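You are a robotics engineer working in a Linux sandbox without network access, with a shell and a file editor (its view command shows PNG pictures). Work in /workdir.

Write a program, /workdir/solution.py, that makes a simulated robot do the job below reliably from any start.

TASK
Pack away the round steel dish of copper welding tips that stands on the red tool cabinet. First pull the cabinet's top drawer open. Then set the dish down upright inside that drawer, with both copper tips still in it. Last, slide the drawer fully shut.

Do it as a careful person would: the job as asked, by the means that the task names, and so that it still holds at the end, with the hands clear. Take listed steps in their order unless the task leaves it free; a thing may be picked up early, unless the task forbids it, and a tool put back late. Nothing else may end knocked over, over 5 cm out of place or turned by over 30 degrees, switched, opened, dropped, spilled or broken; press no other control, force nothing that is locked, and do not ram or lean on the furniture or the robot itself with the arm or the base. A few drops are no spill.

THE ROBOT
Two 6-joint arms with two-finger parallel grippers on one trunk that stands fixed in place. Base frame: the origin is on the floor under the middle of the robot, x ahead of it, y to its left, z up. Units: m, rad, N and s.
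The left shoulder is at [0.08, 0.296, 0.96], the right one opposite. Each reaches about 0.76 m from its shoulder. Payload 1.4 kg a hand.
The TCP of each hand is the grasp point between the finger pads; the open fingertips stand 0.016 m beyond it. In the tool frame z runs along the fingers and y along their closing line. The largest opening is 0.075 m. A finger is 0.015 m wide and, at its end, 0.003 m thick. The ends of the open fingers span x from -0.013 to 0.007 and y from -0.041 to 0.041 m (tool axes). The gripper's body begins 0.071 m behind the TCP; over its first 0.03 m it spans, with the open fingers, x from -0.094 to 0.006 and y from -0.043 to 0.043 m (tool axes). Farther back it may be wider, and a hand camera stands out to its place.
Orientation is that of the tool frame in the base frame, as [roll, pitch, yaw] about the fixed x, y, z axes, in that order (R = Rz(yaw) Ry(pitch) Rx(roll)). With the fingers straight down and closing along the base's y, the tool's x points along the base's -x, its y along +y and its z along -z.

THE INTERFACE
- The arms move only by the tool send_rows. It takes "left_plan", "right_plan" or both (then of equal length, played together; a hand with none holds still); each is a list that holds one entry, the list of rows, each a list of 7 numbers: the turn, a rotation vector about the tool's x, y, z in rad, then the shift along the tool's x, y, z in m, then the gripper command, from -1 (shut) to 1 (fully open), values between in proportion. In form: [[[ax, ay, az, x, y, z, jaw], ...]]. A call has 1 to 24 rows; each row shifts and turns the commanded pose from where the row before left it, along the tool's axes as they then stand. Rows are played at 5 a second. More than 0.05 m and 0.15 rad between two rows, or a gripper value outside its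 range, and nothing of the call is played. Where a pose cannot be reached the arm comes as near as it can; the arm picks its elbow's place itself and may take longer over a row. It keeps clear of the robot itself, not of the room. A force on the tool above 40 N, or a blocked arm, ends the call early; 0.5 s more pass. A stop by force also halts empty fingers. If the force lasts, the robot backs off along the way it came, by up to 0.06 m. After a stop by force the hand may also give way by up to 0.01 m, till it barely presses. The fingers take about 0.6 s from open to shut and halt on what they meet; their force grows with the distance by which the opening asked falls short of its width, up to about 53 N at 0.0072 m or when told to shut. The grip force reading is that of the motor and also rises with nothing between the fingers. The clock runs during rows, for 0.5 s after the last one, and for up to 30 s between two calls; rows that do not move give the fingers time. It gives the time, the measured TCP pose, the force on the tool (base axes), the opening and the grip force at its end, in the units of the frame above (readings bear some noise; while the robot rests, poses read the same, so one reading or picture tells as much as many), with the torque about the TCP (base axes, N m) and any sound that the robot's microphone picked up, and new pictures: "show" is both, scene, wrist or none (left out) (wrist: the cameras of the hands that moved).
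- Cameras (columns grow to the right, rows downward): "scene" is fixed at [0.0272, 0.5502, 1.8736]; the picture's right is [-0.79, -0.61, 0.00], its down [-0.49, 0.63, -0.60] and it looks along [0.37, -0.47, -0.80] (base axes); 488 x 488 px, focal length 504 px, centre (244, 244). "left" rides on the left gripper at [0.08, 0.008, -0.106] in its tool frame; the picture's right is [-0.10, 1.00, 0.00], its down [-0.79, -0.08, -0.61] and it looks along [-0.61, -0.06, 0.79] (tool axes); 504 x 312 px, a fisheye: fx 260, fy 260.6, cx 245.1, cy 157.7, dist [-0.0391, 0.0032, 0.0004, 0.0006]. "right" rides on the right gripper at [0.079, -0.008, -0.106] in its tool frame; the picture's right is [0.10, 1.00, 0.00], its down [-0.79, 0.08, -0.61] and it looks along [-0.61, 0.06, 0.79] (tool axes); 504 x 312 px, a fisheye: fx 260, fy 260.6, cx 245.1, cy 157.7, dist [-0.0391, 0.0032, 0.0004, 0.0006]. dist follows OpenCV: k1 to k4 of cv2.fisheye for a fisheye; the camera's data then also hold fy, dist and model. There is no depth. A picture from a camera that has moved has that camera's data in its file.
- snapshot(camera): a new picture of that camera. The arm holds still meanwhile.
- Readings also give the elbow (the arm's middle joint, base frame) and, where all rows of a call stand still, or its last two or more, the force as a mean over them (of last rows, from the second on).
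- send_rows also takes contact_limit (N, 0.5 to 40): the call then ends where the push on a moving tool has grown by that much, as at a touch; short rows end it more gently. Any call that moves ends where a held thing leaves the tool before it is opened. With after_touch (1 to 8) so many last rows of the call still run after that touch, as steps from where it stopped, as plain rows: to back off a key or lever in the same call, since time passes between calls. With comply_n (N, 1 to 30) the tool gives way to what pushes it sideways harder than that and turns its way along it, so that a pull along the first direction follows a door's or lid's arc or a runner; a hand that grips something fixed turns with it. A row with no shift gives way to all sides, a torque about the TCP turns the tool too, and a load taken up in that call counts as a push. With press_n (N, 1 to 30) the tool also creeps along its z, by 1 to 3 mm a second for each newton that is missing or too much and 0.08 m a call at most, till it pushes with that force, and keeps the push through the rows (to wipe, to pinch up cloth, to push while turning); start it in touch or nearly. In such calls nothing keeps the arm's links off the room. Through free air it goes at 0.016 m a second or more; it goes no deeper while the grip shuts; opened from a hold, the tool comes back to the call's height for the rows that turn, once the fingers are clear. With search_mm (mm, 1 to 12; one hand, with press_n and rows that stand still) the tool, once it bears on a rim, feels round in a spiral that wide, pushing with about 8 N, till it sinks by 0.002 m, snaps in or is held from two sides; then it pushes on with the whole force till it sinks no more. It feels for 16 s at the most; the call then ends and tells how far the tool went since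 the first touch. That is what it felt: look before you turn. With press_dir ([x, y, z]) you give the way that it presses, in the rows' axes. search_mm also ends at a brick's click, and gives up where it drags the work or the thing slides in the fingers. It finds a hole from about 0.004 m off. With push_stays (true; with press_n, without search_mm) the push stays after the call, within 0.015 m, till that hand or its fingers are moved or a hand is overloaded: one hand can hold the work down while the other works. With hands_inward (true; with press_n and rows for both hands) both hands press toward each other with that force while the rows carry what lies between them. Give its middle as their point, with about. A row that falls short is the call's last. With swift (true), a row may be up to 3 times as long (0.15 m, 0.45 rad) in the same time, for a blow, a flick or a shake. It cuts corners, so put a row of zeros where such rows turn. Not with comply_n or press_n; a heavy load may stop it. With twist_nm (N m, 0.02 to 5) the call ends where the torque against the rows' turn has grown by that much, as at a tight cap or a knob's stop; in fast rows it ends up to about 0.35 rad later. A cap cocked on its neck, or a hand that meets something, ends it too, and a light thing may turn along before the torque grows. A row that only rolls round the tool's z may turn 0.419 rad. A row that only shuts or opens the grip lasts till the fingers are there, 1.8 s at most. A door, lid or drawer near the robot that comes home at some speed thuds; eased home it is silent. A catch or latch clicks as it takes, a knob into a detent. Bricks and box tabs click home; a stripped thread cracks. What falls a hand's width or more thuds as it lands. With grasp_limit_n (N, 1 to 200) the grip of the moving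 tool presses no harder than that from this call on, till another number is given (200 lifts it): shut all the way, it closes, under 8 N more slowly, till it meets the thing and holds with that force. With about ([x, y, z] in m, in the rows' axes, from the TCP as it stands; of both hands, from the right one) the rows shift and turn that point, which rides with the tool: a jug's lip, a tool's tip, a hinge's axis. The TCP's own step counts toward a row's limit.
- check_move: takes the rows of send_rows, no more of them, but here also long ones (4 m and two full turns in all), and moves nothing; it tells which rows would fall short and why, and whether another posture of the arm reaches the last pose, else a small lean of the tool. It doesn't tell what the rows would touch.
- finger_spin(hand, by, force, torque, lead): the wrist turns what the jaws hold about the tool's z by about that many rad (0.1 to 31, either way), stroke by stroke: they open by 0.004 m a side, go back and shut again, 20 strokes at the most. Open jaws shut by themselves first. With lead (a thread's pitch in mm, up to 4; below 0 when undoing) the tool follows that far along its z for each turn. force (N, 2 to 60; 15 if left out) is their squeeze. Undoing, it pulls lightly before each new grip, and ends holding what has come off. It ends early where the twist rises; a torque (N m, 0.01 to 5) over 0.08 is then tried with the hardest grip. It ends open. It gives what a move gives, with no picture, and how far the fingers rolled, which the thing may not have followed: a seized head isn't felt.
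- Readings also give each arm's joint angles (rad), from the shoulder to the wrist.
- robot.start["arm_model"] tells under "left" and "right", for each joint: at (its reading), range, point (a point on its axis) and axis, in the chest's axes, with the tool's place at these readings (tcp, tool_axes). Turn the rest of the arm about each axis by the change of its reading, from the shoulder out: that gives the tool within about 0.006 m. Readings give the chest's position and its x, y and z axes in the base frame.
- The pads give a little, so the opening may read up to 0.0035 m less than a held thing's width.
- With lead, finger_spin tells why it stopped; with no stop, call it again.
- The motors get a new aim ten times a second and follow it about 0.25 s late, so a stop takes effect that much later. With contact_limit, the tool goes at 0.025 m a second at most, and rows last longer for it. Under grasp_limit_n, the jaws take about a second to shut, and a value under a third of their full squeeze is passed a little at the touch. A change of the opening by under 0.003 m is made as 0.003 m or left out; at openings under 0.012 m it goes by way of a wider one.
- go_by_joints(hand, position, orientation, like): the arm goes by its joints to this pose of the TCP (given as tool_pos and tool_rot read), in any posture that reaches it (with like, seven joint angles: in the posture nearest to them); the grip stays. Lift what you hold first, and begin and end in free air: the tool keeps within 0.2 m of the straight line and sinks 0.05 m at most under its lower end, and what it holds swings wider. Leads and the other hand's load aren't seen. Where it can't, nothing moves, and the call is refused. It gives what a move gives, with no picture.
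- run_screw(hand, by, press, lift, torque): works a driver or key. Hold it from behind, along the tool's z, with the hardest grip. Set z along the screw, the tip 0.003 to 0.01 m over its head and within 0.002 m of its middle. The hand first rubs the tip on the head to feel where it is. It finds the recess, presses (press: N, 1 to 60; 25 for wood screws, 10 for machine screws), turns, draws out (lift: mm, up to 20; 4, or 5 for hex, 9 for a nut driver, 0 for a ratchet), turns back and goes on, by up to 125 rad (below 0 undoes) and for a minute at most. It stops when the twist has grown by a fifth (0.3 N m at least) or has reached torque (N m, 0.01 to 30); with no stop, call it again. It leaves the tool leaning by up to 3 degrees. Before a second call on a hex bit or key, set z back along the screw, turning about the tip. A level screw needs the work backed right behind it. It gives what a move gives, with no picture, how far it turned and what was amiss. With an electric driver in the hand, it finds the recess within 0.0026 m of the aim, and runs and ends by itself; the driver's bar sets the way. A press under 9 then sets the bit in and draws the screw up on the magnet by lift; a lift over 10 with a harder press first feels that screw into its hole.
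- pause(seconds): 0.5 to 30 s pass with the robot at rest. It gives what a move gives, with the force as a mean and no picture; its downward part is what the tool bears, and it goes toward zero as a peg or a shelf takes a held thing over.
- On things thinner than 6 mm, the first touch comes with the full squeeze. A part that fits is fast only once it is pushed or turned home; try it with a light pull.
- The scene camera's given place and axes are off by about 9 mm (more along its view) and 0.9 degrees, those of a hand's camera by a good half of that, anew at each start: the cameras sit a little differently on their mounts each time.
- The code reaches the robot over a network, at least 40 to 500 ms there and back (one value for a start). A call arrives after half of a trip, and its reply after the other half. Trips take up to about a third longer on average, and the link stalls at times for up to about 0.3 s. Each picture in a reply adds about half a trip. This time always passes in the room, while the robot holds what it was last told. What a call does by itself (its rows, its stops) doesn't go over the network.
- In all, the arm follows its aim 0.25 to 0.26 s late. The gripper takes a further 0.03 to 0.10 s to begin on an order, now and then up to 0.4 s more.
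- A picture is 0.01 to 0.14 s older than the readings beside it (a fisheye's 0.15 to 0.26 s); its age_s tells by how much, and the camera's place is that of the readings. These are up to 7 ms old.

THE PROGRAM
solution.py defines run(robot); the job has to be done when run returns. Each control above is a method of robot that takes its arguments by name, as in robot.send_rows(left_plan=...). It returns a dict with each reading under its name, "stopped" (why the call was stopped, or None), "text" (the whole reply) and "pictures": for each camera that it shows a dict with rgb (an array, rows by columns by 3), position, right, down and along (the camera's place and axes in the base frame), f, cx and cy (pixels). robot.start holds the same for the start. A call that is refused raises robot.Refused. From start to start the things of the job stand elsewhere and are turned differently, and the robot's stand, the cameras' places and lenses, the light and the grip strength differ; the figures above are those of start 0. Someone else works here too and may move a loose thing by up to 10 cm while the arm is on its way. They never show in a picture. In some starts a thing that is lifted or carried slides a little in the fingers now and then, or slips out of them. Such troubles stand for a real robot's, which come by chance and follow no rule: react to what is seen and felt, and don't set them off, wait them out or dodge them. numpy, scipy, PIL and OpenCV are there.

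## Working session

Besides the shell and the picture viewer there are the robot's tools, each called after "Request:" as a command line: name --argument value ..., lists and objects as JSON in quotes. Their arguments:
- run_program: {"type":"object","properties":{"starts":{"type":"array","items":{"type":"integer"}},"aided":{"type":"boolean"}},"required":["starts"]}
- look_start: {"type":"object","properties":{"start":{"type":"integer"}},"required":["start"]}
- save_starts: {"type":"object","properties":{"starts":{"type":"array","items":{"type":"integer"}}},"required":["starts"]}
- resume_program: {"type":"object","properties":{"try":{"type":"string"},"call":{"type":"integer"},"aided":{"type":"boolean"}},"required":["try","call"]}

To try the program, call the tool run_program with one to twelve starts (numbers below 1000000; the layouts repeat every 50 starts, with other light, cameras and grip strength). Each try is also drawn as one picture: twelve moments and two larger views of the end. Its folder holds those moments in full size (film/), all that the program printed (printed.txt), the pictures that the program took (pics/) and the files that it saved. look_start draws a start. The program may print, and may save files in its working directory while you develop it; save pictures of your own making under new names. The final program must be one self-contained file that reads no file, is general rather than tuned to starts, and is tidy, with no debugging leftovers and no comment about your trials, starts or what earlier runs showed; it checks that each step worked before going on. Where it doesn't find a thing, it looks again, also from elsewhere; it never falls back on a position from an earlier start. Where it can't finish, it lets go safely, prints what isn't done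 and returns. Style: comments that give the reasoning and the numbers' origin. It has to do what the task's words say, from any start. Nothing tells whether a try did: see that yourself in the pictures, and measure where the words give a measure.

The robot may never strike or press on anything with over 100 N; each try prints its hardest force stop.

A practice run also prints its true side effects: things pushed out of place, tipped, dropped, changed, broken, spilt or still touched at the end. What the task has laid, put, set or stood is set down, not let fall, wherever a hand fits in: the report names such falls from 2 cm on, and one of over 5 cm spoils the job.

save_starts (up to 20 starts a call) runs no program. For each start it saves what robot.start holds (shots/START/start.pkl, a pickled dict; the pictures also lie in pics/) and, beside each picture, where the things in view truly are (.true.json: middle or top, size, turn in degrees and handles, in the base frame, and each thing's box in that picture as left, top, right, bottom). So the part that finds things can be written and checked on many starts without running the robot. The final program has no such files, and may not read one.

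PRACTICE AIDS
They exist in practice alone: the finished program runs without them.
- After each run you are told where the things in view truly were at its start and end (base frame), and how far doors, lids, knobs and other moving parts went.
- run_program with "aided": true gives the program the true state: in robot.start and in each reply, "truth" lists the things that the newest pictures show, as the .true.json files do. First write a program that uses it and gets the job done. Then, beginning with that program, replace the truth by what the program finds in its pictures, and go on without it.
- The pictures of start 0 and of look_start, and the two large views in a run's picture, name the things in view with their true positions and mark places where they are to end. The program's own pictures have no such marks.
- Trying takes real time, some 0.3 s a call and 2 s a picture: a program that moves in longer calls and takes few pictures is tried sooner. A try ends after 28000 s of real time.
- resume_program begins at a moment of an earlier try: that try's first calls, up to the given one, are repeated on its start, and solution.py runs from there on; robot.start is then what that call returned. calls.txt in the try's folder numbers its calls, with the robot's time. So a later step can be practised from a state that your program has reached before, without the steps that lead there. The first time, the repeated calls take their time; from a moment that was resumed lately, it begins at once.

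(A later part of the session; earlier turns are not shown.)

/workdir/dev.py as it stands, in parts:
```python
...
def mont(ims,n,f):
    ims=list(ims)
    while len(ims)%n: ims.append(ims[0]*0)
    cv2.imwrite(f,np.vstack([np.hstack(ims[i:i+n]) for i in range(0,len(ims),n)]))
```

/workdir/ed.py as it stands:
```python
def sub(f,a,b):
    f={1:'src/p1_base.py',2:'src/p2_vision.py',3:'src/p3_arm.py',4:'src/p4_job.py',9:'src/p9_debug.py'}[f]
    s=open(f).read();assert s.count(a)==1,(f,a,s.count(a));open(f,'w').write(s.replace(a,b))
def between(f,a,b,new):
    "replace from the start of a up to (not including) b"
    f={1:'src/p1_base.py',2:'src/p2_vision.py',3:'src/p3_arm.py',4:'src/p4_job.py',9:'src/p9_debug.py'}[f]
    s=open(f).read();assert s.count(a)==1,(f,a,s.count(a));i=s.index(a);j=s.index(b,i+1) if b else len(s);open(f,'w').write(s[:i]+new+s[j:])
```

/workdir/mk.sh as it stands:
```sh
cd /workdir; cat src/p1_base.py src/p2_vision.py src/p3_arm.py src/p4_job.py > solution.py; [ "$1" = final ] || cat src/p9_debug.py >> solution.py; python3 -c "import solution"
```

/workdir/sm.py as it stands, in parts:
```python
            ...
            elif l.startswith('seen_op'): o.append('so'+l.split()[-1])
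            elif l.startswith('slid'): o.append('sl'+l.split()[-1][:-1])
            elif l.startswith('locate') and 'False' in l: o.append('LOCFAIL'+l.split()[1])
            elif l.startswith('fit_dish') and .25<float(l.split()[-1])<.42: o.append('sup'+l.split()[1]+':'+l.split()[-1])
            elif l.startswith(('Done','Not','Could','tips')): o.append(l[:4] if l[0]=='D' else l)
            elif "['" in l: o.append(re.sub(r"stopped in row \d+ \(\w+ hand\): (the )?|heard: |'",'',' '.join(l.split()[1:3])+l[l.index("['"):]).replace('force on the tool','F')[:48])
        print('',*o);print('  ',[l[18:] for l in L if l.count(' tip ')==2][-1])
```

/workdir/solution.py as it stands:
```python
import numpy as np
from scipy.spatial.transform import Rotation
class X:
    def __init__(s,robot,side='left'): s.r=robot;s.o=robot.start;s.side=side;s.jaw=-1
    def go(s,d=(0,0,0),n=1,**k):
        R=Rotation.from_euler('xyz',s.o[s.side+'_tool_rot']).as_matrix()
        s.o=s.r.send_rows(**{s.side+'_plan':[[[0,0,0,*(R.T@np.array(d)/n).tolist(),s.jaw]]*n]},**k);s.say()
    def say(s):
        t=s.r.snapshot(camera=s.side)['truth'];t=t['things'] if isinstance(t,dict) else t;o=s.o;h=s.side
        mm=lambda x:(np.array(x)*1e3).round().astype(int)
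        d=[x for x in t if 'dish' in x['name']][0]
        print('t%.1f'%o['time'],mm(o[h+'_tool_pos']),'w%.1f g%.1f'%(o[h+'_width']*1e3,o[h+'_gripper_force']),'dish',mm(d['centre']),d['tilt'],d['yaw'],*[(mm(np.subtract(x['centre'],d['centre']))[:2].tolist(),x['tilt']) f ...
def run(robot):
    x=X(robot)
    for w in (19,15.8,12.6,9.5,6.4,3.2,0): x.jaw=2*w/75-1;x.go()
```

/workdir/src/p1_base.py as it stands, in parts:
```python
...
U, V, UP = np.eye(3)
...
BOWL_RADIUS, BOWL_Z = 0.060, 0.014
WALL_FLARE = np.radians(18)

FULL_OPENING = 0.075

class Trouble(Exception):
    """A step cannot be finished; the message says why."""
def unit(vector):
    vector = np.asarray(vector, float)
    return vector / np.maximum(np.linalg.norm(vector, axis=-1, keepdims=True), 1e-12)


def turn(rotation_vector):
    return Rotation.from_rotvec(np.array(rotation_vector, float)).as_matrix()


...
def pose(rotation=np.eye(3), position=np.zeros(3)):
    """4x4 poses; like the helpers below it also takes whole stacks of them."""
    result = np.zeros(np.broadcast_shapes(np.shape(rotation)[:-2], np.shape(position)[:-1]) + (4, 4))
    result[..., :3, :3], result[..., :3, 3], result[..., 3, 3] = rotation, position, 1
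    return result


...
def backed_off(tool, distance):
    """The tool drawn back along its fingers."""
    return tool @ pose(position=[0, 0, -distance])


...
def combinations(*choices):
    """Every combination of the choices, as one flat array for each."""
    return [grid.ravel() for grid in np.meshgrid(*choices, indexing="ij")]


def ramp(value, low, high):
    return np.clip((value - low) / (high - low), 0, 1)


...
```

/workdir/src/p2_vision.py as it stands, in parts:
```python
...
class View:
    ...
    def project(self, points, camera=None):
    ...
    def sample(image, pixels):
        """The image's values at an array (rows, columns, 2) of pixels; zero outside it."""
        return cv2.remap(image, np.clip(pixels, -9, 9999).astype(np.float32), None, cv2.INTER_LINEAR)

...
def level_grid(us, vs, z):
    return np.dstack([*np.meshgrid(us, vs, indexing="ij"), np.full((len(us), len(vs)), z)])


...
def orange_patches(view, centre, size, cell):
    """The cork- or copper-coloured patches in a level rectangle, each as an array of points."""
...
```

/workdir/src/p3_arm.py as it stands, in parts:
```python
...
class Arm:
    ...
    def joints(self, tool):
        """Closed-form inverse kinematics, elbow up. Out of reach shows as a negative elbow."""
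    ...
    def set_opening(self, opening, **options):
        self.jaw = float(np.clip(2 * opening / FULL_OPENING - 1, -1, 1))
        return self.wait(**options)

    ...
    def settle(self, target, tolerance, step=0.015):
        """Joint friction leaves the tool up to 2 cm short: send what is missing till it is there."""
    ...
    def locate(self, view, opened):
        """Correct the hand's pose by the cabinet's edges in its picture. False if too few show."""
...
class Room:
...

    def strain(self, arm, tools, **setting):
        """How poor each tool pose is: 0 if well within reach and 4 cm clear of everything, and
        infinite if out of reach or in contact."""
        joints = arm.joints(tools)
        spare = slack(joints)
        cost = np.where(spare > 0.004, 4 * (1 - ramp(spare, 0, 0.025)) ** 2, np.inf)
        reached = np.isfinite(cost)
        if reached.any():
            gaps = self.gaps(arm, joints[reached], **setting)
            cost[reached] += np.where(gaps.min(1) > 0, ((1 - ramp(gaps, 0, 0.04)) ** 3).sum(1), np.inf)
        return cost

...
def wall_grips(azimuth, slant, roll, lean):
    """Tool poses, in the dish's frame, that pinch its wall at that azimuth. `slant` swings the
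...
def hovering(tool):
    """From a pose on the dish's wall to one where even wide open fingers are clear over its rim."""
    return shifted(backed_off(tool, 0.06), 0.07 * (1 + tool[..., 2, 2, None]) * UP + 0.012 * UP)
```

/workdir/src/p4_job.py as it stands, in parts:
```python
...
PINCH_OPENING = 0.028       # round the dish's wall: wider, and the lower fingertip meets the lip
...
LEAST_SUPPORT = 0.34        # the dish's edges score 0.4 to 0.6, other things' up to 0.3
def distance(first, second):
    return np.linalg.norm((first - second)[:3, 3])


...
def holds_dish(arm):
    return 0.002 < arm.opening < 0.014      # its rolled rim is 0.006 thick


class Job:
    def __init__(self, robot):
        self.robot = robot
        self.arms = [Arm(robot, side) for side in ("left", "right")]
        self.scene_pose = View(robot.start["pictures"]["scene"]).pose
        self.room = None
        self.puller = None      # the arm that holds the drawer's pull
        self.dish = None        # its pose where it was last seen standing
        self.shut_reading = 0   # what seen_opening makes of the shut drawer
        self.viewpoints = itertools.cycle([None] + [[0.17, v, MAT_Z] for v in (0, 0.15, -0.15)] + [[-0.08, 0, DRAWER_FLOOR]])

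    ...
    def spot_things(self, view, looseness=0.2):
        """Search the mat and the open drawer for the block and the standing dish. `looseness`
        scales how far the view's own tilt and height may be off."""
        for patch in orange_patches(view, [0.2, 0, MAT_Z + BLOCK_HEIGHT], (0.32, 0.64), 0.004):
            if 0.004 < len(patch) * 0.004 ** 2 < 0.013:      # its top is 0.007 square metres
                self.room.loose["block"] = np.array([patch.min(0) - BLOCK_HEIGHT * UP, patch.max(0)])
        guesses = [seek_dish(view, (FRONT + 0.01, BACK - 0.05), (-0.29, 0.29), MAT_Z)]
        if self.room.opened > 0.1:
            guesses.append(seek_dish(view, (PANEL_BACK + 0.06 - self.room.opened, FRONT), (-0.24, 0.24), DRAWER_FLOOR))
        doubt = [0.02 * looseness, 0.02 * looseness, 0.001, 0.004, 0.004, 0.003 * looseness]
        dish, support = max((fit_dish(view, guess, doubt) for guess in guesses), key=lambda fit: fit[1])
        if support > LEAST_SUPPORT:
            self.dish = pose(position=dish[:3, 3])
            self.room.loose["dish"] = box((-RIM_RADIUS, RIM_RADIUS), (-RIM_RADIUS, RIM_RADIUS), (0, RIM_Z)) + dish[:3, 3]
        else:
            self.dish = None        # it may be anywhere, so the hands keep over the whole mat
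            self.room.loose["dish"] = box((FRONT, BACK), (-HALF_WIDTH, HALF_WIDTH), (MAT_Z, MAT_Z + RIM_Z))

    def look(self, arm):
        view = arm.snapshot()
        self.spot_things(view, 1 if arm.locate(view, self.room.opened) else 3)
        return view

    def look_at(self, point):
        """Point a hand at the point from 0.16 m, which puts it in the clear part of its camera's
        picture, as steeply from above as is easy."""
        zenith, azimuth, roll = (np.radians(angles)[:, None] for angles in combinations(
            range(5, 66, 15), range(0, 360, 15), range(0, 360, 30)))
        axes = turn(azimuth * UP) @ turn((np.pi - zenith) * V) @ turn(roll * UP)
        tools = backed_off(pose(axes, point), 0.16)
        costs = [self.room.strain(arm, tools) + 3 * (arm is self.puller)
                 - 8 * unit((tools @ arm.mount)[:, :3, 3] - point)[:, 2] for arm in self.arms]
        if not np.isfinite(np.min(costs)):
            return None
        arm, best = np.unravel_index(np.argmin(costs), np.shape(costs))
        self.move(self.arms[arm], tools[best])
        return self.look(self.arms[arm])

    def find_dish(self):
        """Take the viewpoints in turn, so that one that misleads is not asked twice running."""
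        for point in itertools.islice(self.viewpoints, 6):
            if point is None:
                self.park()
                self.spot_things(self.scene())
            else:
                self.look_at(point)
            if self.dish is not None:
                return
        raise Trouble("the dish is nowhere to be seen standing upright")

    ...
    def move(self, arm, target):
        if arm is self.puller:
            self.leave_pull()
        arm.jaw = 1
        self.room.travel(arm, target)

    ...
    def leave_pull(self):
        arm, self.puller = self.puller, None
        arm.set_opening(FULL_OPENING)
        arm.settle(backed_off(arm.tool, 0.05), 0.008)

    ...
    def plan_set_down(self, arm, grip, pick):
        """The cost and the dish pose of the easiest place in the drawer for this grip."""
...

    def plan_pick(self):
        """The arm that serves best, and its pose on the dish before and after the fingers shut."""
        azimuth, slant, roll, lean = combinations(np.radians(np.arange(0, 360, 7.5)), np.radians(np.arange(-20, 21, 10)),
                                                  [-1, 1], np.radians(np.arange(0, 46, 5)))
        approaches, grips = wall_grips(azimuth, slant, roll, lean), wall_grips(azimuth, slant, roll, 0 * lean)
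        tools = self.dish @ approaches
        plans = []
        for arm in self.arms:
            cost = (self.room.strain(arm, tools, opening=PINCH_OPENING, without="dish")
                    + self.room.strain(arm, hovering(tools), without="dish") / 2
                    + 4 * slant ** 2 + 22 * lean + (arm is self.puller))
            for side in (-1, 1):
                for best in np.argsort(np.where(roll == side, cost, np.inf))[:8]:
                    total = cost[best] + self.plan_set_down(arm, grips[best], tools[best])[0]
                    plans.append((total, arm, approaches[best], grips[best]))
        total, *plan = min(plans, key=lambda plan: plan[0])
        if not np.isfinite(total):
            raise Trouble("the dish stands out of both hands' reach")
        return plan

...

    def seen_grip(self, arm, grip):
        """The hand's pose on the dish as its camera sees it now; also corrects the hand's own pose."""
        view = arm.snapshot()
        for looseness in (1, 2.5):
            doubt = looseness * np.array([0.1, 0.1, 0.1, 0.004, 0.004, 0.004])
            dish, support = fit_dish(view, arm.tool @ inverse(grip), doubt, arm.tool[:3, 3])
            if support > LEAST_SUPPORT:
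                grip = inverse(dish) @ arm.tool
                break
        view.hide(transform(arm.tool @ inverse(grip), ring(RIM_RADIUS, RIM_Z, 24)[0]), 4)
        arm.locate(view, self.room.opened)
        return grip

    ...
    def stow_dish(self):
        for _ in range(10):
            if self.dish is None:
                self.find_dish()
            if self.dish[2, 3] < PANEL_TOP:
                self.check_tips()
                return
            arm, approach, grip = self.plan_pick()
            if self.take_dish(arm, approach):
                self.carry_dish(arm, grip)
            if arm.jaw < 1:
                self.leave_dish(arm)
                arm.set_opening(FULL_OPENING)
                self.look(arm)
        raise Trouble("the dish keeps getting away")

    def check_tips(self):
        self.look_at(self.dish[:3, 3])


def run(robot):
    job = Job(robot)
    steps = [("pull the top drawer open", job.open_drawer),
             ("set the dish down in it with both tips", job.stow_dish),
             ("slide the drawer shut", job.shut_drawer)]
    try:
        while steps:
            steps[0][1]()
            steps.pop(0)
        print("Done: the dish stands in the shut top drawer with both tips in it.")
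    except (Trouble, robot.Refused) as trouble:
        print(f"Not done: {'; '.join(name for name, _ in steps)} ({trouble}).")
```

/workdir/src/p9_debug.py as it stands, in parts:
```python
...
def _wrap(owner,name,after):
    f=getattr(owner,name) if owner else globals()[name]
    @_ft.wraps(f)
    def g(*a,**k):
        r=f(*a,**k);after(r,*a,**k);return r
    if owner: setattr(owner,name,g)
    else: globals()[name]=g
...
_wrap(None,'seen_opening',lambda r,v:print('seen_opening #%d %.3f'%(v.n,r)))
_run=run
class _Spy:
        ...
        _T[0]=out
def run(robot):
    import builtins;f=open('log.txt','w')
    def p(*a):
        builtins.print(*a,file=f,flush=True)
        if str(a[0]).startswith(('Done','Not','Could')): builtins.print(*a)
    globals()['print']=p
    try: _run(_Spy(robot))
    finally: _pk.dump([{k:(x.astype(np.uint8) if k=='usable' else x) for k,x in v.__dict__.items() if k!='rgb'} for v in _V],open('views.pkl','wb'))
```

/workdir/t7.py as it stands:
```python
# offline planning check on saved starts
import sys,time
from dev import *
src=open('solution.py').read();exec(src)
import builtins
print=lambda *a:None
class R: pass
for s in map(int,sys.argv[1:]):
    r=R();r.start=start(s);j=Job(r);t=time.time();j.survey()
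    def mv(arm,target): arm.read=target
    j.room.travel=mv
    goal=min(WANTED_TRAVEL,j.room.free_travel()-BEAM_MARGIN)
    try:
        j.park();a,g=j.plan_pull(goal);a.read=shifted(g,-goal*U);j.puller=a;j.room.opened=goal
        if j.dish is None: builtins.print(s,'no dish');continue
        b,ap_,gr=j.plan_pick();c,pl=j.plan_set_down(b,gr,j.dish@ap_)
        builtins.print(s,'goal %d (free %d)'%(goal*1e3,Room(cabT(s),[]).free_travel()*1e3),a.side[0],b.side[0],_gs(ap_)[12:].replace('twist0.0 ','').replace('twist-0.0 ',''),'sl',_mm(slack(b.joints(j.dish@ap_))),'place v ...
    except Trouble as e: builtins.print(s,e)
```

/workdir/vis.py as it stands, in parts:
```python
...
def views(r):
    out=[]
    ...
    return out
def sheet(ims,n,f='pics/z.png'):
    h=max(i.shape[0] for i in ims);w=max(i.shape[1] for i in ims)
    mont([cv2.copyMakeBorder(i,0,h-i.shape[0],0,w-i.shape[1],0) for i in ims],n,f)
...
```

Request:
resume_program --try "008_start5" --call 29 --aided true

```text
start 5: the program ran to its end; ended at 53 s after 14 calls; force stops 0; side effects: tip dish is still touched; cabinet drawer6 is still touched; picture: runs/022_start5/film.png
truly, at the start (base frame, m): top tool cabinet drawer middle [0.673, 0.277, 0.872], slid to 0.0 (shut 0.0, open 0.375); steel parts dish middle [0.636, 0.241, 0.981], turned -45.0 degrees; sanding block middle [0.516, 0.403, 0.975], turned 45.0 degrees; new contact tip middle [0.622, 0.255, 0.977], turned -45.0 degrees; new contact tip middle [0.65, 0.227, 0.977], turned -45.0 degrees; vice handle middle [0.698, -0.532, 0.928], turned to 0.0 degrees (shut 0.0, open 8640.0); second tool cabinet drawer middle [0.673, 0.277, 0.779], slid to 0.0 (shut 0.0, open 0.375); third tool cabinet drawer middle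 [0.673, 0.277, 0.685], slid to 0.0 (shut 0.0, open 0.375); vice jaw middle [0.821, -0.409, 0.912], slid to 0.0 (shut 0.0, open 0.096)
truly, at the end (base frame, m): top tool cabinet drawer middle [0.476, 0.08, 0.872], slid to 0.2776 (shut 0.0, open 0.375); steel parts dish middle [0.637, 0.247, 0.982], turned -39.0 degrees; top tool cabinet drawer inside top [0.54, 0.144, 0.852], turned -45.0 degrees; new contact tip middle [0.621, 0.26, 0.978], turned -38.0 degrees; new contact tip middle [0.654, 0.238, 0.979], turned -32.0 degrees; sanding block middle [0.516, 0.403, 0.975], turned 45.0 degrees; second tool cabinet drawer middle [0.673, 0.277, 0.779], slid to 0.0 (shut 0.0, open 0.375); third tool cabinet drawer middle [0.673, 0.277, 0.685], slid to 0.0 (shut 0.0, open 0.375); ink pad middle [0.869, 0.375, 0.966], turned -45.0 degrees; rubber stamp middle [0.975, 0.298, 0.999], turned -45.0 degrees; fourth tool cabinet drawer middle [0.673, 0.277, 0.592], slid to 0.0 (shut 0.0, open 0.375)
truly, parts that move: top tool cabinet drawer slides from 0 (shut) to 375 (open) mm: 0 at the start, 0 to 277.6 on the way, 277.6 at the end; vice handle turns from 0 (shut) to 8640 (open) degrees: 0 at the start, 0 to 0 on the way, 0 at the end; second tool cabinet drawer slides from 0 (shut) to 375 (open) mm: 0 at the start, 0 to 0 on the way, 0 at the end; third tool cabinet drawer slides from 0 (shut) to 375 (open) mm: 0 at the start, 0 to 0 on the way, 0 at the end; vice jaw slides from 0 (shut) to 96 (open) mm: 0 at the start, 0 to 0 on the way, 0 at the end; fourth tool cabinet drawer slides from 0 (shut) to 375 (open) mm: 0 at the start, 0 to 0 on the way, 0 at the end
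t44.6 [574 227 988] w18.4 g0.0 dish [636 241 981] 0 -45.0 ([-14, 14], 0) ([14, -14], 0) 
t45.6 [574 227 988] w15.6 g0.0 dish [636 241 981] 0 -45.0 ([-14, 14], 0) ([14, -14], 0) 
t47.1 [574 227 988] w12.5 g0.1 dish [636 241 981] 0 -45.0 ([-14, 14], 0) ([14, -14], 0) 
t48.2 [576 227 989] w8.9 g0.0 dish [636 242 981] 0 -44.0 ([-15, 14], 0) ([14, -14], 0) 
t49.8 [576 226 989] w6.8 g4.7 dish [636 246 982] 1 -40.0 ([-15, 13], 1) ([16, -13], 1) 
t51.5 [576 226 990] w6.1 g26.5 dish [637 247 982] 2 -39.0 ([-16, 12], 2) ([17, -9], 2) 
t52.8 [576 226 990] w5.9 g51.3 dish [637 247 982] 2 -39.0 ([-16, 13], 2) ([17, -9], 2)
```

```bash
cd /workdir && python3 - <<'E'
from ed import *
sub(3,'def strain(self, arm, tools, **setting):','def strain(self, arm, tools, ease=0.025, **setting):')
sub(3,'0 if well within reach and','0 if `ease` within reach and')
sub(3,'ramp(spare, 0, 0.025)','ramp(spare, 0, ease)')
between(4,'    def plan_pick(self):','    def seen_grip','''    def plan_pick(self, arms):
        """The arm that serves best, and its pose on the dish before and after the fingers shut.

        Slant and lean both add reach. Lean tilts the dish, and from 15 degrees on the tips slide
        about, so it comes last."""
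        azimuth, slant, roll, lean = combinations(np.radians(np.arange(0, 360, 7.5)), np.radians(np.arange(-36, 37, 6)),
                                                  [-1, 1], np.radians(np.arange(0, 43, 3)))
        approaches, grips = wall_grips(azimuth, slant, roll, lean), wall_grips(azimuth, slant, roll, 0 * lean)
        tools = self.dish @ approaches
        plans = []
        for arm in arms:
            cost = (self.room.strain(arm, tools, ease=0.012, opening=PINCH_OPENING, without="dish")
                    + 6 * slant ** 2 + 5 * lean + 40 * lean ** 2 + (arm is self.puller)
                    + 0.1 * np.abs(arm.joints(tools) - arm.joints(arm.tool))[:, 4:].sum(1))
            for side in (-1, 1):
                for best in np.argsort(np.where(roll == side, cost, np.inf))[:12]:
                    total = (cost[best] + self.plan_set_down(arm, grips[best], tools[best])[0]
                             + self.room.strain(arm, hovering(tools[[best]]), without="dish")[0] / 2)
                    plans.append((total, arm, approaches[best], grips[best]))
        total, *plan = min(plans, key=lambda plan: plan[0])
        if not np.isfinite(total):
            raise Trouble("the dish stands out of both hands' reach")
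        return plan

    def dish_stays(self, arm, allowed):
        expected = self.dish
        self.look(arm)
        return self.dish is not None and distance(self.dish, expected) < allowed

    def take_dish(self, arm, approach):
        """Close in on the dish, looking anew at each stage, and pinch its wall. Gives the grip, or
        None if the dish has been moved or is missed."""
        self.move(arm, hovering(self.dish @ approach))
        if not self.dish_stays(arm, 0.05):
            return None
        _, approach, grip = self.plan_pick([arm])       # only now is the hand's true reach known
        self.move(arm, hovering(self.dish @ approach))
        for gap, tolerance in ((0.035, 0.005), (0, 0.003)):
            if not self.dish_stays(arm, 0.02):
                return None
            arm.set_opening(PINCH_OPENING)
            arm.settle(backed_off(self.dish @ approach, gap), tolerance, step=0.008)
        # Shut at once, the fingers would jolt the tips over: take the gripper's smallest steps.
        for opening in np.arange(7, -1, -1) * 0.0031:
            arm.set_opening(opening)
        return grip if holds_dish(arm) else None

''')
sub(4,'''            arm, approach, grip = self.plan_pick()
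            if self.take_dish(arm, approach):
''','''            arm, approach, _ = self.plan_pick(self.arms)
            grip = self.take_dish(arm, approach)
            if grip is not None:
''')
E
sed -i "s/;print('  ',\[l\[18:\]/;print('  tilts',[re.search(r'dish \\\\[.*?\\\\] (\\\\d+)',l)[1] for l in L if l.startswith('TRUTH') and re.search(r'dish \\\\[[^\\\\]]*\\\\] [1-9]',l)],[l[18:]/" sm.py; sh mk.sh; time python3 t7.py 0 1 2 3 4 5 9 13 15 19
```

```text
Traceback (most recent call last):
  File "/workdir/t7.py", line 16, in <module>
    b,ap_,gr=j.plan_pick();c,pl=j.plan_set_down(b,gr,j.dish@ap_)
             ~~~~~~~~~~~^^
  File "<string>", line 1123, in g
TypeError: Job.plan_pick() missing 1 required positional argument: 'arms'

real	0m1.399s
user	0m1.373s
sys	0m0.185s
```

Request:
run_program --starts '[63,59,51]' --aided true

```text
start 63: the program ran to its end; ended at 124 s after 76 calls; force stops 0; side effects: none; picture: runs/023_start63/film.png
truly, at the start (base frame, m): top tool cabinet drawer middle [0.743, 0.135, 0.872], slid to 0.0 (shut 0.0, open 0.375); steel parts dish middle [0.796, 0.117, 0.981], turned -45.0 degrees; sanding block middle [0.587, 0.262, 0.975], turned 45.0 degrees; parts bin middle [0.297, 0.579, 0.86], turned -49.0 degrees
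truly, at the end (base frame, m): top tool cabinet drawer middle [0.743, 0.135, 0.872], slid to 0.0 (shut 0.0, open 0.375); steel parts dish middle [0.718, 0.178, 0.873], turned -69.0 degrees; sanding block middle [0.587, 0.262, 0.975], turned 45.0 degrees; new contact tip middle [0.672, 0.194, 0.869], turned -88.0 degrees; new contact tip middle [0.691, 0.216, 0.869], turned -81.0 degrees
truly, parts that move: top tool cabinet drawer slides from 0 (shut) to 375 (open) mm: 0 at the start, 0 to 270.5 on the way, 0 at the end; second tool cabinet drawer slides from 0 (shut) to 375 (open) mm: 0 at the start, 0 to 0 on the way, 0 at the end; third tool cabinet drawer slides from 0 (shut) to 375 (open) mm: 0 at the start, 0 to 0 on the way, 0 at the end; fourth tool cabinet drawer slides from 0 (shut) to 375 (open) mm: 0 at the start, 0 to 0 on the way, 0 at the end
Done: the dish stands in the shut top drawer with both tips in it.

start 59: the program ran to its end; ended at 118 s after 77 calls; force stops 0; side effects: none; picture: runs/023_start59/film.png
truly, at the start (base frame, m): top tool cabinet drawer middle [0.814, 0.206, 0.872], slid to 0.0 (shut 0.0, open 0.375); steel parts dish middle [0.787, 0.161, 0.981], turned -45.0 degrees; parts bin middle [0.368, 0.65, 0.86], turned -49.0 degrees; sanding block middle [0.658, 0.332, 0.975], turned 45.0 degrees
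truly, at the end (base frame, m): top tool cabinet drawer middle [0.814, 0.206, 0.872], slid to -0.0 (shut 0.0, open 0.375); steel parts dish middle [0.793, 0.244, 0.873], turned -59.0 degrees; sanding block middle [0.658, 0.332, 0.975], turned 45.0 degrees
truly, parts that move: top tool cabinet drawer slides from 0 (shut) to 375 (open) mm: 0 at the start, 0 to 269.6 on the way, -0 at the end; second tool cabinet drawer slides from 0 (shut) to 375 (open) mm: 0 at the start, 0 to 0 on the way, 0 at the end; third tool cabinet drawer slides from 0 (shut) to 375 (open) mm: 0 at the start, 0 to 0 on the way, 0 at the end; fourth tool cabinet drawer slides from 0 (shut) to 375 (open) mm: 0 at the start, 0 to 0 on the way, 0 at the end
Done: the dish stands in the shut top drawer with both tips in it.

start 51: the program ran to its end; ended at 147 s after 95 calls; force stops 0; side effects: none; picture: runs/023_start51/film.png
truly, at the start (base frame, m): top tool cabinet drawer middle [0.821, -0.13, 0.872], slid to 0.0 (shut 0.0, open 0.375); steel parts dish middle [0.814, -0.18, 0.981], turned -90.0 degrees; vice jaw middle [0.441, -0.72, 0.912], slid to 0.0 (shut 0.0, open 0.096); new contact tip middle [0.814, -0.2, 0.977], turned -90.0 degrees; vice handle middle [0.267, -0.72, 0.928], turned to 0.0 degrees (shut 0.0, open 8640.0); new contact tip middle [0.814, -0.16, 0.977], turned -90.0 degrees
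truly, at the end (base frame, m): top tool cabinet drawer middle [0.821, -0.13, 0.872], slid to 0.0 (shut 0.0, open 0.375); steel parts dish middle [0.841, -0.043, 0.873], turned -43.0 degrees; vice jaw middle [0.441, -0.72, 0.912], slid to 0.0 (shut 0.0, open 0.096); vice handle middle [0.267, -0.72, 0.928], turned to 0.0 degrees (shut 0.0, open 8640.0)
truly, parts that move: top tool cabinet drawer slides from 0 (shut) to 375 (open) mm: 0 at the start, 0 to 267.6 on the way, 0 at the end; vice jaw slides from 0 (shut) to 96 (open) mm: 0 at the start, 0 to 0 on the way, 0 at the end; vice handle turns from 0 (shut) to 8640 (open) degrees: 0 at the start, 0 to 0 on the way, 0 at the end; second tool cabinet drawer slides from 0 (shut) to 375 (open) mm: 0 at the start, 0 to 0 on the way, 0 at the end; third tool cabinet drawer slides from 0 (shut) to 375 (open) mm: 0 at the start, 0 to 0 on the way, 0 at the end; fourth tool cabinet drawer slides from 0 (shut) to 375 (open) mm: 0 at the start, 0 to 0 on the way, 0 at the end
Done: the dish stands in the shut top drawer with both tips in it.
```

```bash
cd /workdir && python3 sm.py 23
```

```text
== 023_start59 77 calls
 so0.008 sl0.248 sl0.269 so0.269 
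 PICK left az158 flare39 slant36 roll1 
 PICK left az150 flare45 slant24 roll1 l t54[held thing left the tool; the commanded po held(z38.3 f21.6 s26.2) held(z41.2 f20.6 s25.9) held(z42.7 f20.1 s26.3) held(z42.6 f20.2 s26.3) sup#14:0.28 sl0.017 r t109[click, F changed by as much as was asked; sl0.000 so0.008 Done
  tilts ['21', '4', '2', '2'] dish [-95  42 873] 0  tip [-139   78  869] 0  tip [-110   88  869] 0
== 023_start51 95 calls
 so-0.007 sl0.243 sl0.270 so0.263 
 PICK right az158 flare51 slant-30 roll-1 
 PICK right az150 flare45 slant-36 roll-1 held(z39.4 f24.6 s-27.7) held(z42.8 f23.8 s-27.8) held(z43.9 f23.3 s-27.6) held(z45.0 f23.5 s-28.5) sup#14:0.29 sl0.019 r t139[click, F changed by as much as was asked; sl0.00 so-0.007 Done
  tilts ['20', '7', '1', '1'] dish [-82  87 873] 0  tip [-112   40  869] 0  tip [-134   66  869] 0
== 023_start63 76 calls
 so-0.004 sl0.244 sl0.2 so0.266 
 PICK left az150 flare45 slant30 roll1 
 PICK left az150 flare42 slant30 roll1 held(z35.5 f18.3 s18.3) held(z37.2 f17.9 s17.9) held(z37.5 f18.1 s18.3) LOCFAIL#13 held(z39.3 f18.0 s19.6) sup#14:0.28 sl0.021 r t114[click, F changed by as much as was asked; sl0.000 so-0.005 Done
  tilts ['22', '4', '2', '2'] dish [175  48 873] 0  tip [154  92 869] 0  tip [183  94 869] 0
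```

```bash
cd /workdir && sed -i 's/j.plan_pick()/j.plan_pick(j.arms)/' t7.py && cat > t9.py <<'E'
from vis import *
ims=[]
for d in sorted(glob.glob('runs/*/log.txt')):
    r=d.split('/')[1]
    if int(r[:3])<int(sys.argv[1]): continue
    Vs=[v for v in views(r) if v.fisheye is not None and v.fits and max(v.fits,key=lambda f:f[1])[0][2,3]<.86 and v.opening>.07]
    if not Vs: continue
    v=Vs[-1];D=max(v.fits,key=lambda f:f[1])[0];c=D[:3,3]+.017*UP
    P=orange_patches(v,c,(.13,.13),.001);el=unit(v.pose[:3,3]-c)[2]
    g=c+level_grid(np.arange(-.08,.08,.001),np.arange(-.08,.08,.001),0)
    im=v.sample(v.rgb,v.project(g))[:,:,::-1].astype(np.uint8).copy();m=np.zeros(im.shape[:2],np.uint8)
    for p in P: i=np.round((p-c+.08)*1e3).astype(int);m[i[:,0],i[:,1]]=1
    im[(cv2.dilate(m,np.ones((3,3)))-m)>0]=(0,255,0)
    cv2.putText(im,r[1:3]+'/'+r[9:]+' el%.2f'%el,(1,10),0,.35,(0,255,255),1);cv2.putText(im,' '.join(str(int(len(p)*el)) for p in P if len(p)>15),(1,156),0,.4,(0,255,255),1);ims.append(im)
mont(ims,8,'pics/z.png')
E
python3 t9.py 10
```

```text
(no output)
```

View /workdir/pics/z.png

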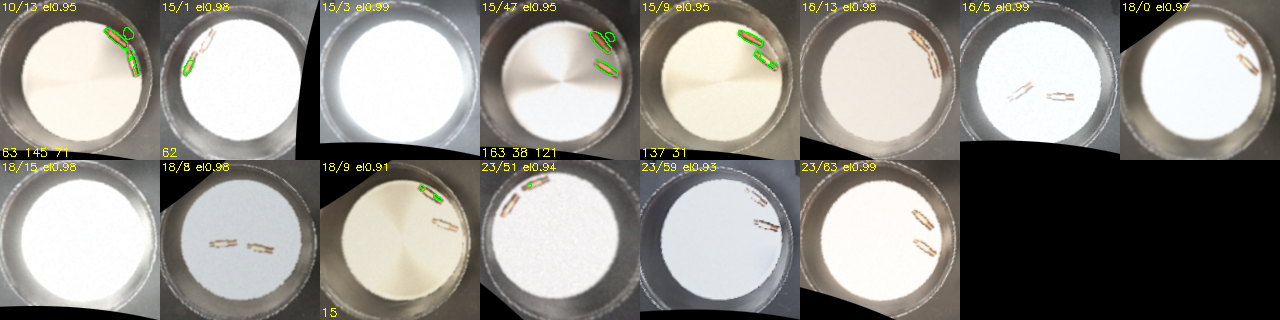

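```bash
cd /workdir && sed 's/v=Vs\[-1\]/v=Vs[-2]/' t9.py > t10.py && python3 t10.py 10
```

```text
(no output)
```

View /workdir/pics/z.png

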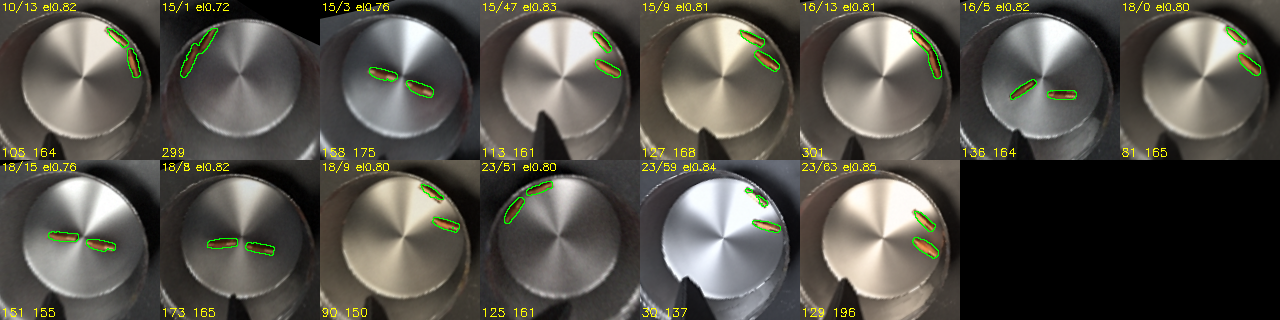

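```bash
cd /workdir && cat >> src/p2_vision.py <<'E'

def count_tips(view, dish):
    """The copper tips on the dish's floor. Each shows 80 to 200 square millimetres."""
    centre = dish[:3, 3] + (BOWL_Z + TIP_RADIUS) * UP
    foreshortening = unit(view.pose[:3, 3] - centre)[2]
    areas = [len(patch) * foreshortening for patch in orange_patches(view, centre, (0.13, 0.13), 0.001)
             if np.linalg.norm(patch.mean(0) - centre) < BOWL_RADIUS + 0.002]       # the wall mirrors them
    return sum(int(area > 50) + int(area > 235) for area in areas)

E
python3 - <<'E'
from ed import *
sub(1,'WALL_FLARE = np.radians(18)\n','WALL_FLARE = np.radians(18)\nTIP_RADIUS = 0.004\n')
between(4,'    def look_at(self, point):','        if not np.isfinite(np.min(costs)):\n            return None','''    def look_at(self, point, side):
        """Point a hand at the point from 0.16 m, which puts it in the clear part of its camera's
        picture. It looks down aslant from about that side: from straight above, steel glares."""
        zenith, azimuth, roll = (np.radians(angles)[:, None] for angles in combinations(
            range(20, 66, 15), range(0, 360, 15), range(0, 360, 30)))
        axes = turn(azimuth * UP) @ turn((np.pi - zenith) * V) @ turn(roll * UP)
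        tools = backed_off(pose(axes, point), 0.16)
        costs = []
        for arm in self.arms:
            to_camera = unit((tools @ arm.mount)[:, :3, 3] - point)
            costs.append(self.room.strain(arm, tools) + 5 * (arm is self.puller)
                         + 60 * (to_camera[:, 2] - 0.72) ** 2 - 3 * to_camera @ side)
''')
sub(4,'self.look_at(point)\n','self.look_at(point, -U)\n')
sub(4,'''        self.spot_things(view, 1 if arm.locate(view, self.room.opened) else 3)
        return view
''','''        self.spot_things(view, 1 if arm.locate(view, self.room.opened) else 3)
        if self.dish is not None:
            self.tips_seen = count_tips(view, self.dish)
''')
sub(4,'''        if support > LEAST_SUPPORT:
            self.dish =''','''        self.tips_seen = 0
        if support > LEAST_SUPPORT:
            self.dish =''')
sub(4,'''        self.shut_reading = 0 ''','''        self.tips_seen = 0      # in the dish, in that same picture
        self.shut_reading = 0 ''')
sub(4,'''        if not np.isfinite(np.min(costs)):
            return None
        arm, best = np.unravel_index(np.argmin(costs), np.shape(costs))
        self.move(self.arms[arm], tools[best])
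        return self.look(self.arms[arm])
''','''        if np.isfinite(np.min(costs)):
            arm, best = np.unravel_index(np.argmin(costs), np.shape(costs))
            self.move(self.arms[arm], tools[best])
            self.look(self.arms[arm])
''')
between(4,'    def check_tips(self):','def run(robot)','''    def check_tips(self):
        """Glare or the near wall can hide a tip, so look from other sides before giving it up."""
        place = self.dish[:3, 3]
        for side in (U, -V, V):
            if self.tips_seen < 2:
                self.look_at(place, side)
        if self.tips_seen < 2:
            raise Trouble("fewer than two copper tips show in the dish")

    def let_go(self):
        """Leave everything standing safely, with the hands clear."""
        if self.puller is not None:
            self.leave_pull()


''')
sub(4,'''        print(f"Not done:''','''        job.let_go()
        print(f"Not done:''')
sub(9,"_run=run","_wrap(None,'count_tips',lambda r,v,d:print('tips#%d:%d'%(v.n,r)))\n_run=run")
E
python3 - <<'E'
s=open('/workdir/sm.py').read()
i=s.index(";print('  tilts'");s=s[:i]+"\n        if any('TRUTH' in l for l in L): "+s[i+1:]
s=s.replace("elif l.startswith('slid'): o.append('sl'+l.split()[-1][:-1])\n            ","").replace("elif l.startswith(('Done'","elif l.startswith('tips') and l.endswith('2') or 'click' in l and 'as much' in l: pass\n            elif l.startswith(('Done'").replace(".25<float",".29<float")
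open('/workdir/sm.py','w').write(s)
E
sh mk.sh
```

```text
(no output)
```

Request:
run_program --starts '[102,104,106,107,110,112,114,120]'

```text
start 102: the program ran to its end; ended at 112 s after 76 calls; force stops 0; side effects: none; picture: runs/024_start102/film.png
truly, at the start (base frame, m): top tool cabinet drawer middle [0.814, 0.206, 0.872], slid to 0.0 (shut 0.0, open 0.375); steel parts dish middle [0.774, 0.174, 0.981], turned -45.0 degrees; parts bin middle [0.368, 0.65, 0.86], turned -49.0 degrees; sanding block middle [0.658, 0.332, 0.975], turned 45.0 degrees
truly, at the end (base frame, m): top tool cabinet drawer middle [0.814, 0.206, 0.872], slid to -0.0 (shut 0.0, open 0.375); steel parts dish middle [0.77, 0.269, 0.873], turned -60.0 degrees; sanding block middle [0.658, 0.332, 0.975], turned 45.0 degrees; new contact tip middle [0.716, 0.262, 0.869], turned -99.0 degrees; new contact tip middle [0.716, 0.289, 0.87], turned -114.0 degrees
truly, parts that move: top tool cabinet drawer slides from 0 (shut) to 375 (open) mm: 0 at the start, 0 to 267.7 on the way, -0 at the end; second tool cabinet drawer slides from 0 (shut) to 375 (open) mm: 0 at the start, 0 to 0 on the way, 0 at the end; third tool cabinet drawer slides from 0 (shut) to 375 (open) mm: 0 at the start, 0 to 0 on the way, 0 at the end; fourth tool cabinet drawer slides from 0 (shut) to 375 (open) mm: 0 at the start, 0 to 0 on the way, 0 at the end
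Done: the dish stands in the shut top drawer with both tips in it.

start 104: the program ran to its end; ended at 101 s after 70 calls; force stops 0; side effects: none; picture: runs/024_start104/film.png
truly, at the start (base frame, m): top tool cabinet drawer middle [0.743, 0.206, 0.872], slid to 0.0 (shut 0.0, open 0.375); steel parts dish middle [0.772, 0.105, 0.981], turned -45.0 degrees; sanding block middle [0.587, 0.332, 0.975], turned 45.0 degrees; parts bin middle [0.297, 0.65, 0.86], turned -49.0 degrees
truly, at the end (base frame, m): top tool cabinet drawer middle [0.743, 0.206, 0.872], slid to 0.0 (shut 0.0, open 0.375); steel parts dish middle [0.786, 0.184, 0.873], turned -60.0 degrees; sanding block middle [0.587, 0.332, 0.975], turned 45.0 degrees; new contact tip middle [0.732, 0.181, 0.869], turned -73.0 degrees; new contact tip middle [0.737, 0.204, 0.869], turned -92.0 degrees
truly, parts that move: top tool cabinet drawer slides from 0 (shut) to 375 (open) mm: 0 at the start, 0 to 269.6 on the way, 0 at the end; second tool cabinet drawer slides from 0 (shut) to 375 (open) mm: 0 at the start, 0 to 0 on the way, 0 at the end; third tool cabinet drawer slides from 0 (shut) to 375 (open) mm: 0 at the start, 0 to 0 on the way, 0 at the end; fourth tool cabinet drawer slides from 0 (shut) to 375 (open) mm: 0 at the start, 0 to 0 on the way, 0 at the end
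Done: the dish stands in the shut top drawer with both tips in it.

start 106: the program ran to its end; ended at 127 s after 77 calls; force stops 0; side effects: none; picture: runs/024_start106/film.png
truly, at the start (base frame, m): top tool cabinet drawer middle [0.708, 0.241, 0.872], slid to 0.0 (shut 0.0, open 0.375); steel parts dish middle [0.661, 0.216, 0.981], turned -45.0 degrees; sanding block middle [0.552, 0.368, 0.975], turned 45.0 degrees; new contact tip middle [0.647, 0.23, 0.977], turned -45.0 degrees; new contact tip middle [0.675, 0.202, 0.977], turned -45.0 degrees; second tool cabinet drawer middle [0.708, 0.241, 0.779], slid to 0.0 (shut 0.0, open 0.375); vice handle middle [0.733, -0.568, 0.928], turned to 0.0 degrees (shut 0.0, open 8640.0)
truly, at the end (base frame, m): top tool cabinet drawer middle [0.708, 0.241, 0.872], slid to 0.0 (shut 0.0, open 0.375); steel parts dish middle [0.732, 0.245, 0.873], turned -71.0 degrees; sanding block middle [0.552, 0.368, 0.975], turned 45.0 degrees
truly, parts that move: top tool cabinet drawer slides from 0 (shut) to 375 (open) mm: 0 at the start, 0 to 270.5 on the way, 0 at the end; second tool cabinet drawer slides from 0 (shut) to 375 (open) mm: 0 at the start, 0 to 0 on the way, 0 at the end; vice handle turns from 0 (shut) to 8640 (open) degrees: 0 at the start, 0 to 0 on the way, 0 at the end; third tool cabinet drawer slides from 0 (shut) to 375 (open) mm: 0 at the start, 0 to 0 on the way, 0 at the end; fourth tool cabinet drawer slides from 0 (shut) to 375 (open) mm: 0 at the start, 0 to 0 on the way, 0 at the end
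Done: the dish stands in the shut top drawer with both tips in it.

start 107: the program ran to its end; ended at 153 s after 97 calls; force stops 0; side effects: tip was pushed out of place; tip was pushed out of place; tip dish was dropped, not set down; picture: runs/024_start107/film.png
truly, at the start (base frame, m): top tool cabinet drawer middle [0.673, 0.206, 0.872], slid to 0.0 (shut 0.0, open 0.375); steel parts dish middle [0.638, 0.168, 0.981], turned -45.0 degrees; sanding block middle [0.516, 0.332, 0.975], turned 45.0 degrees; new contact tip middle [0.624, 0.182, 0.977], turned -45.0 degrees; new contact tip middle [0.652, 0.154, 0.977], turned -45.0 degrees; second tool cabinet drawer middle [0.673, 0.206, 0.779], slid to 0.0 (shut 0.0, open 0.375); ink pad middle [0.871, 0.303, 0.966], turned -45.0 degrees; third tool cabinet drawer middle [0.673, 0.206, 0.685], slid to 0.0 (shut 0.0, open 0.375); vice handle middle [0.698, -0.603, 0.928], turned to 0.0 degrees (shut 0.0, open 8640.0)
truly, at the end (base frame, m): top tool cabinet drawer middle [0.673, 0.206, 0.872], slid to 0.0 (shut 0.0, open 0.375); steel parts dish middle [0.796, 0.177, 0.873], turned -66.0 degrees; sanding block middle [0.516, 0.332, 0.975], turned 45.0 degrees; second tool cabinet drawer middle [0.673, 0.206, 0.779], slid to 0.0 (shut 0.0, open 0.375); new contact tip middle [0.763, 0.15, 0.87], turned -33.0 degrees; new contact tip middle [0.767, 0.173, 0.87], turned -87.0 degrees
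truly, parts that move: top tool cabinet drawer slides from 0 (shut) to 375 (open) mm: 0 at the start, 0 to 264.6 on the way, 0 at the end; second tool cabinet drawer slides from 0 (shut) to 375 (open) mm: 0 at the start, 0 to 0 on the way, 0 at the end; third tool cabinet drawer slides from 0 (shut) to 375 (open) mm: 0 at the start, 0 to 0 on the way, 0 at the end; vice handle turns from 0 (shut) to 8640 (open) degrees: 0 at the start, 0 to 0 on the way, 0 at the end; fourth tool cabinet drawer slides from 0 (shut) to 375 (open) mm: 0 at the start, 0 to 0 on the way, 0 at the end; vice jaw slides from 0 (shut) to 96 (open) mm: 0 at the start, 0 to 0 on the way, 0 at the end
Done: the dish stands in the shut top drawer with both tips in it.

start 110: the program ran to its end; ended at 114 s after 71 calls; force stops 0; side effects: none; picture: runs/024_start110/film.png
truly, at the start (base frame, m): top tool cabinet drawer middle [0.743, 0.135, 0.872], slid to 0.0 (shut 0.0, open 0.375); steel parts dish middle [0.653, 0.153, 0.981], turned -45.0 degrees; sanding block middle [0.587, 0.262, 0.975], turned 45.0 degrees; parts bin middle [0.297, 0.579, 0.86], turned -49.0 degrees; new contact tip middle [0.639, 0.168, 0.977], turned -45.0 degrees; new contact tip middle [0.667, 0.139, 0.977], turned -45.0 degrees
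truly, at the end (base frame, m): top tool cabinet drawer middle [0.743, 0.135, 0.872], slid to 0.0 (shut 0.0, open 0.375); steel parts dish middle [0.726, 0.175, 0.873], turned -61.0 degrees; sanding block middle [0.573, 0.274, 0.975], turned 33.0 degrees; new contact tip middle [0.717, 0.195, 0.869], turned -62.0 degrees
truly, parts that move: top tool cabinet drawer slides from 0 (shut) to 375 (open) mm: 0 at the start, 0 to 269.8 on the way, 0 at the end; second tool cabinet drawer slides from 0 (shut) to 375 (open) mm: 0 at the start, 0 to 0 on the way, 0 at the end; third tool cabinet drawer slides from 0 (shut) to 375 (open) mm: 0 at the start, 0 to 0 on the way, 0 at the end; fourth tool cabinet drawer slides from 0 (shut) to 375 (open) mm: 0 at the start, 0 to 0 on the way, 0 at the end
Done: the dish stands in the shut top drawer with both tips in it.

start 112: the program ran to its end; ended at 118 s after 75 calls; force stops 0; side effects: none; picture: runs/024_start112/film.png
truly, at the start (base frame, m): top tool cabinet drawer middle [0.743, 0.135, 0.872], slid to 0.0 (shut 0.0, open 0.375); steel parts dish middle [0.653, 0.153, 0.981], turned -45.0 degrees; sanding block middle [0.587, 0.262, 0.975], turned 45.0 degrees; parts bin middle [0.297, 0.579, 0.86], turned -49.0 degrees; new contact tip middle [0.639, 0.167, 0.977], turned -45.0 degrees; new contact tip middle [0.668, 0.139, 0.977], turned -45.0 degrees
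truly, at the end (base frame, m): top tool cabinet drawer middle [0.743, 0.135, 0.872], slid to 0.0 (shut 0.0, open 0.375); steel parts dish middle [0.726, 0.176, 0.873], turned -65.0 degrees; sanding block middle [0.576, 0.27, 0.975], turned 36.0 degrees; new contact tip middle [0.718, 0.194, 0.87], turned -65.0 degrees
truly, parts that move: top tool cabinet drawer slides from 0 (shut) to 375 (open) mm: 0 at the start, 0 to 268.4 on the way, 0 at the end; second tool cabinet drawer slides from 0 (shut) to 375 (open) mm: 0 at the start, 0 to 0 on the way, 0 at the end; third tool cabinet drawer slides from 0 (shut) to 375 (open) mm: 0 at the start, 0 to 0 on the way, 0 at the end; fourth tool cabinet drawer slides from 0 (shut) to 375 (open) mm: 0 at the start, 0 to 0 on the way, 0 at the end
Done: the dish stands in the shut top drawer with both tips in it.

start 114: the program ran to its end; ended at 119 s after 73 calls; force stops 0; side effects: none; picture: runs/024_start114/film.png
truly, at the start (base frame, m): top tool cabinet drawer middle [0.814, 0.206, 0.872], slid to 0.0 (shut 0.0, open 0.375); steel parts dish middle [0.768, 0.18, 0.981], turned -45.0 degrees; sanding block middle [0.658, 0.332, 0.975], turned 45.0 degrees; parts bin middle [0.368, 0.65, 0.86], turned -49.0 degrees
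truly, at the end (base frame, m): top tool cabinet drawer middle [0.814, 0.206, 0.872], slid to -0.0 (shut 0.0, open 0.375); steel parts dish middle [0.767, 0.265, 0.873], turned -62.0 degrees; sanding block middle [0.658, 0.332, 0.975], turned 45.0 degrees; new contact tip middle [0.756, 0.284, 0.869], turned -61.0 degrees; new contact tip middle [0.774, 0.248, 0.87], turned -63.0 degrees
truly, parts that move: top tool cabinet drawer slides from 0 (shut) to 375 (open) mm: 0 at the start, 0 to 270.9 on the way, -0 at the end; second tool cabinet drawer slides from 0 (shut) to 375 (open) mm: 0 at the start, 0 to 0 on the way, 0 at the end; third tool cabinet drawer slides from 0 (shut) to 375 (open) mm: 0 at the start, 0 to 0 on the way, 0 at the end; fourth tool cabinet drawer slides from 0 (shut) to 375 (open) mm: 0 at the start, 0 to 0 on the way, 0 at the end
Done: the dish stands in the shut top drawer with both tips in it.

start 120: the program ran to its end; ended at 122 s after 69 calls; force stops 0; side effects: none; picture: runs/024_start120/film.png
truly, at the start (base frame, m): top tool cabinet drawer middle [0.637, 0.241, 0.872], slid to 0.0 (shut 0.0, open 0.375); steel parts dish middle [0.656, 0.15, 0.981], turned -45.0 degrees; sanding block middle [0.481, 0.368, 0.975], turned 45.0 degrees; new contact tip middle [0.642, 0.164, 0.977], turned -45.0 degrees; new contact tip middle [0.67, 0.136, 0.977], turned -45.0 degrees; second tool cabinet drawer middle [0.637, 0.241, 0.779], slid to 0.0 (shut 0.0, open 0.375); vice handle middle [0.663, -0.568, 0.928], turned to 0.0 degrees (shut 0.0, open 8640.0); third tool cabinet drawer middle [0.637, 0.241, 0.685], slid to 0.0 (shut 0.0, open 0.375); ink pad middle [0.89, 0.284, 0.966], turned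 -45.0 degrees; vice jaw middle [0.786, -0.444, 0.912], slid to 0.0 (shut 0.0, open 0.096)
truly, at the end (base frame, m): top tool cabinet drawer middle [0.637, 0.241, 0.872], slid to 0.0 (shut 0.0, open 0.375); steel parts dish middle [0.704, 0.148, 0.873], turned -68.0 degrees; sanding block middle [0.481, 0.368, 0.975], turned 45.0 degrees; new contact tip middle [0.696, 0.164, 0.87], turned -73.0 degrees; new contact tip middle [0.709, 0.127, 0.87], turned -73.0 degrees; second tool cabinet drawer middle [0.637, 0.241, 0.779], slid to 0.0 (shut 0.0, open 0.375)
truly, parts that move: top tool cabinet drawer slides from 0 (shut) to 375 (open) mm: 0 at the start, 0 to 211.9 on the way, 0 at the end; second tool cabinet drawer slides from 0 (shut) to 375 (open) mm: 0 at the start, 0 to 0 on the way, 0 at the end; vice handle turns from 0 (shut) to 8640 (open) degrees: 0 at the start, 0 to 0 on the way, 0 at the end; third tool cabinet drawer slides from 0 (shut) to 375 (open) mm: 0 at the start, 0 to 0 on the way, 0 at the end; vice jaw slides from 0 (shut) to 96 (open) mm: 0 at the start, 0 to 0 on the way, 0 at the end; fourth tool cabinet drawer slides from 0 (shut) to 375 (open) mm: 0 at the start, 0 to 0 on the way, 0 at the end
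Done: the dish stands in the shut top drawer with both tips in it.
```

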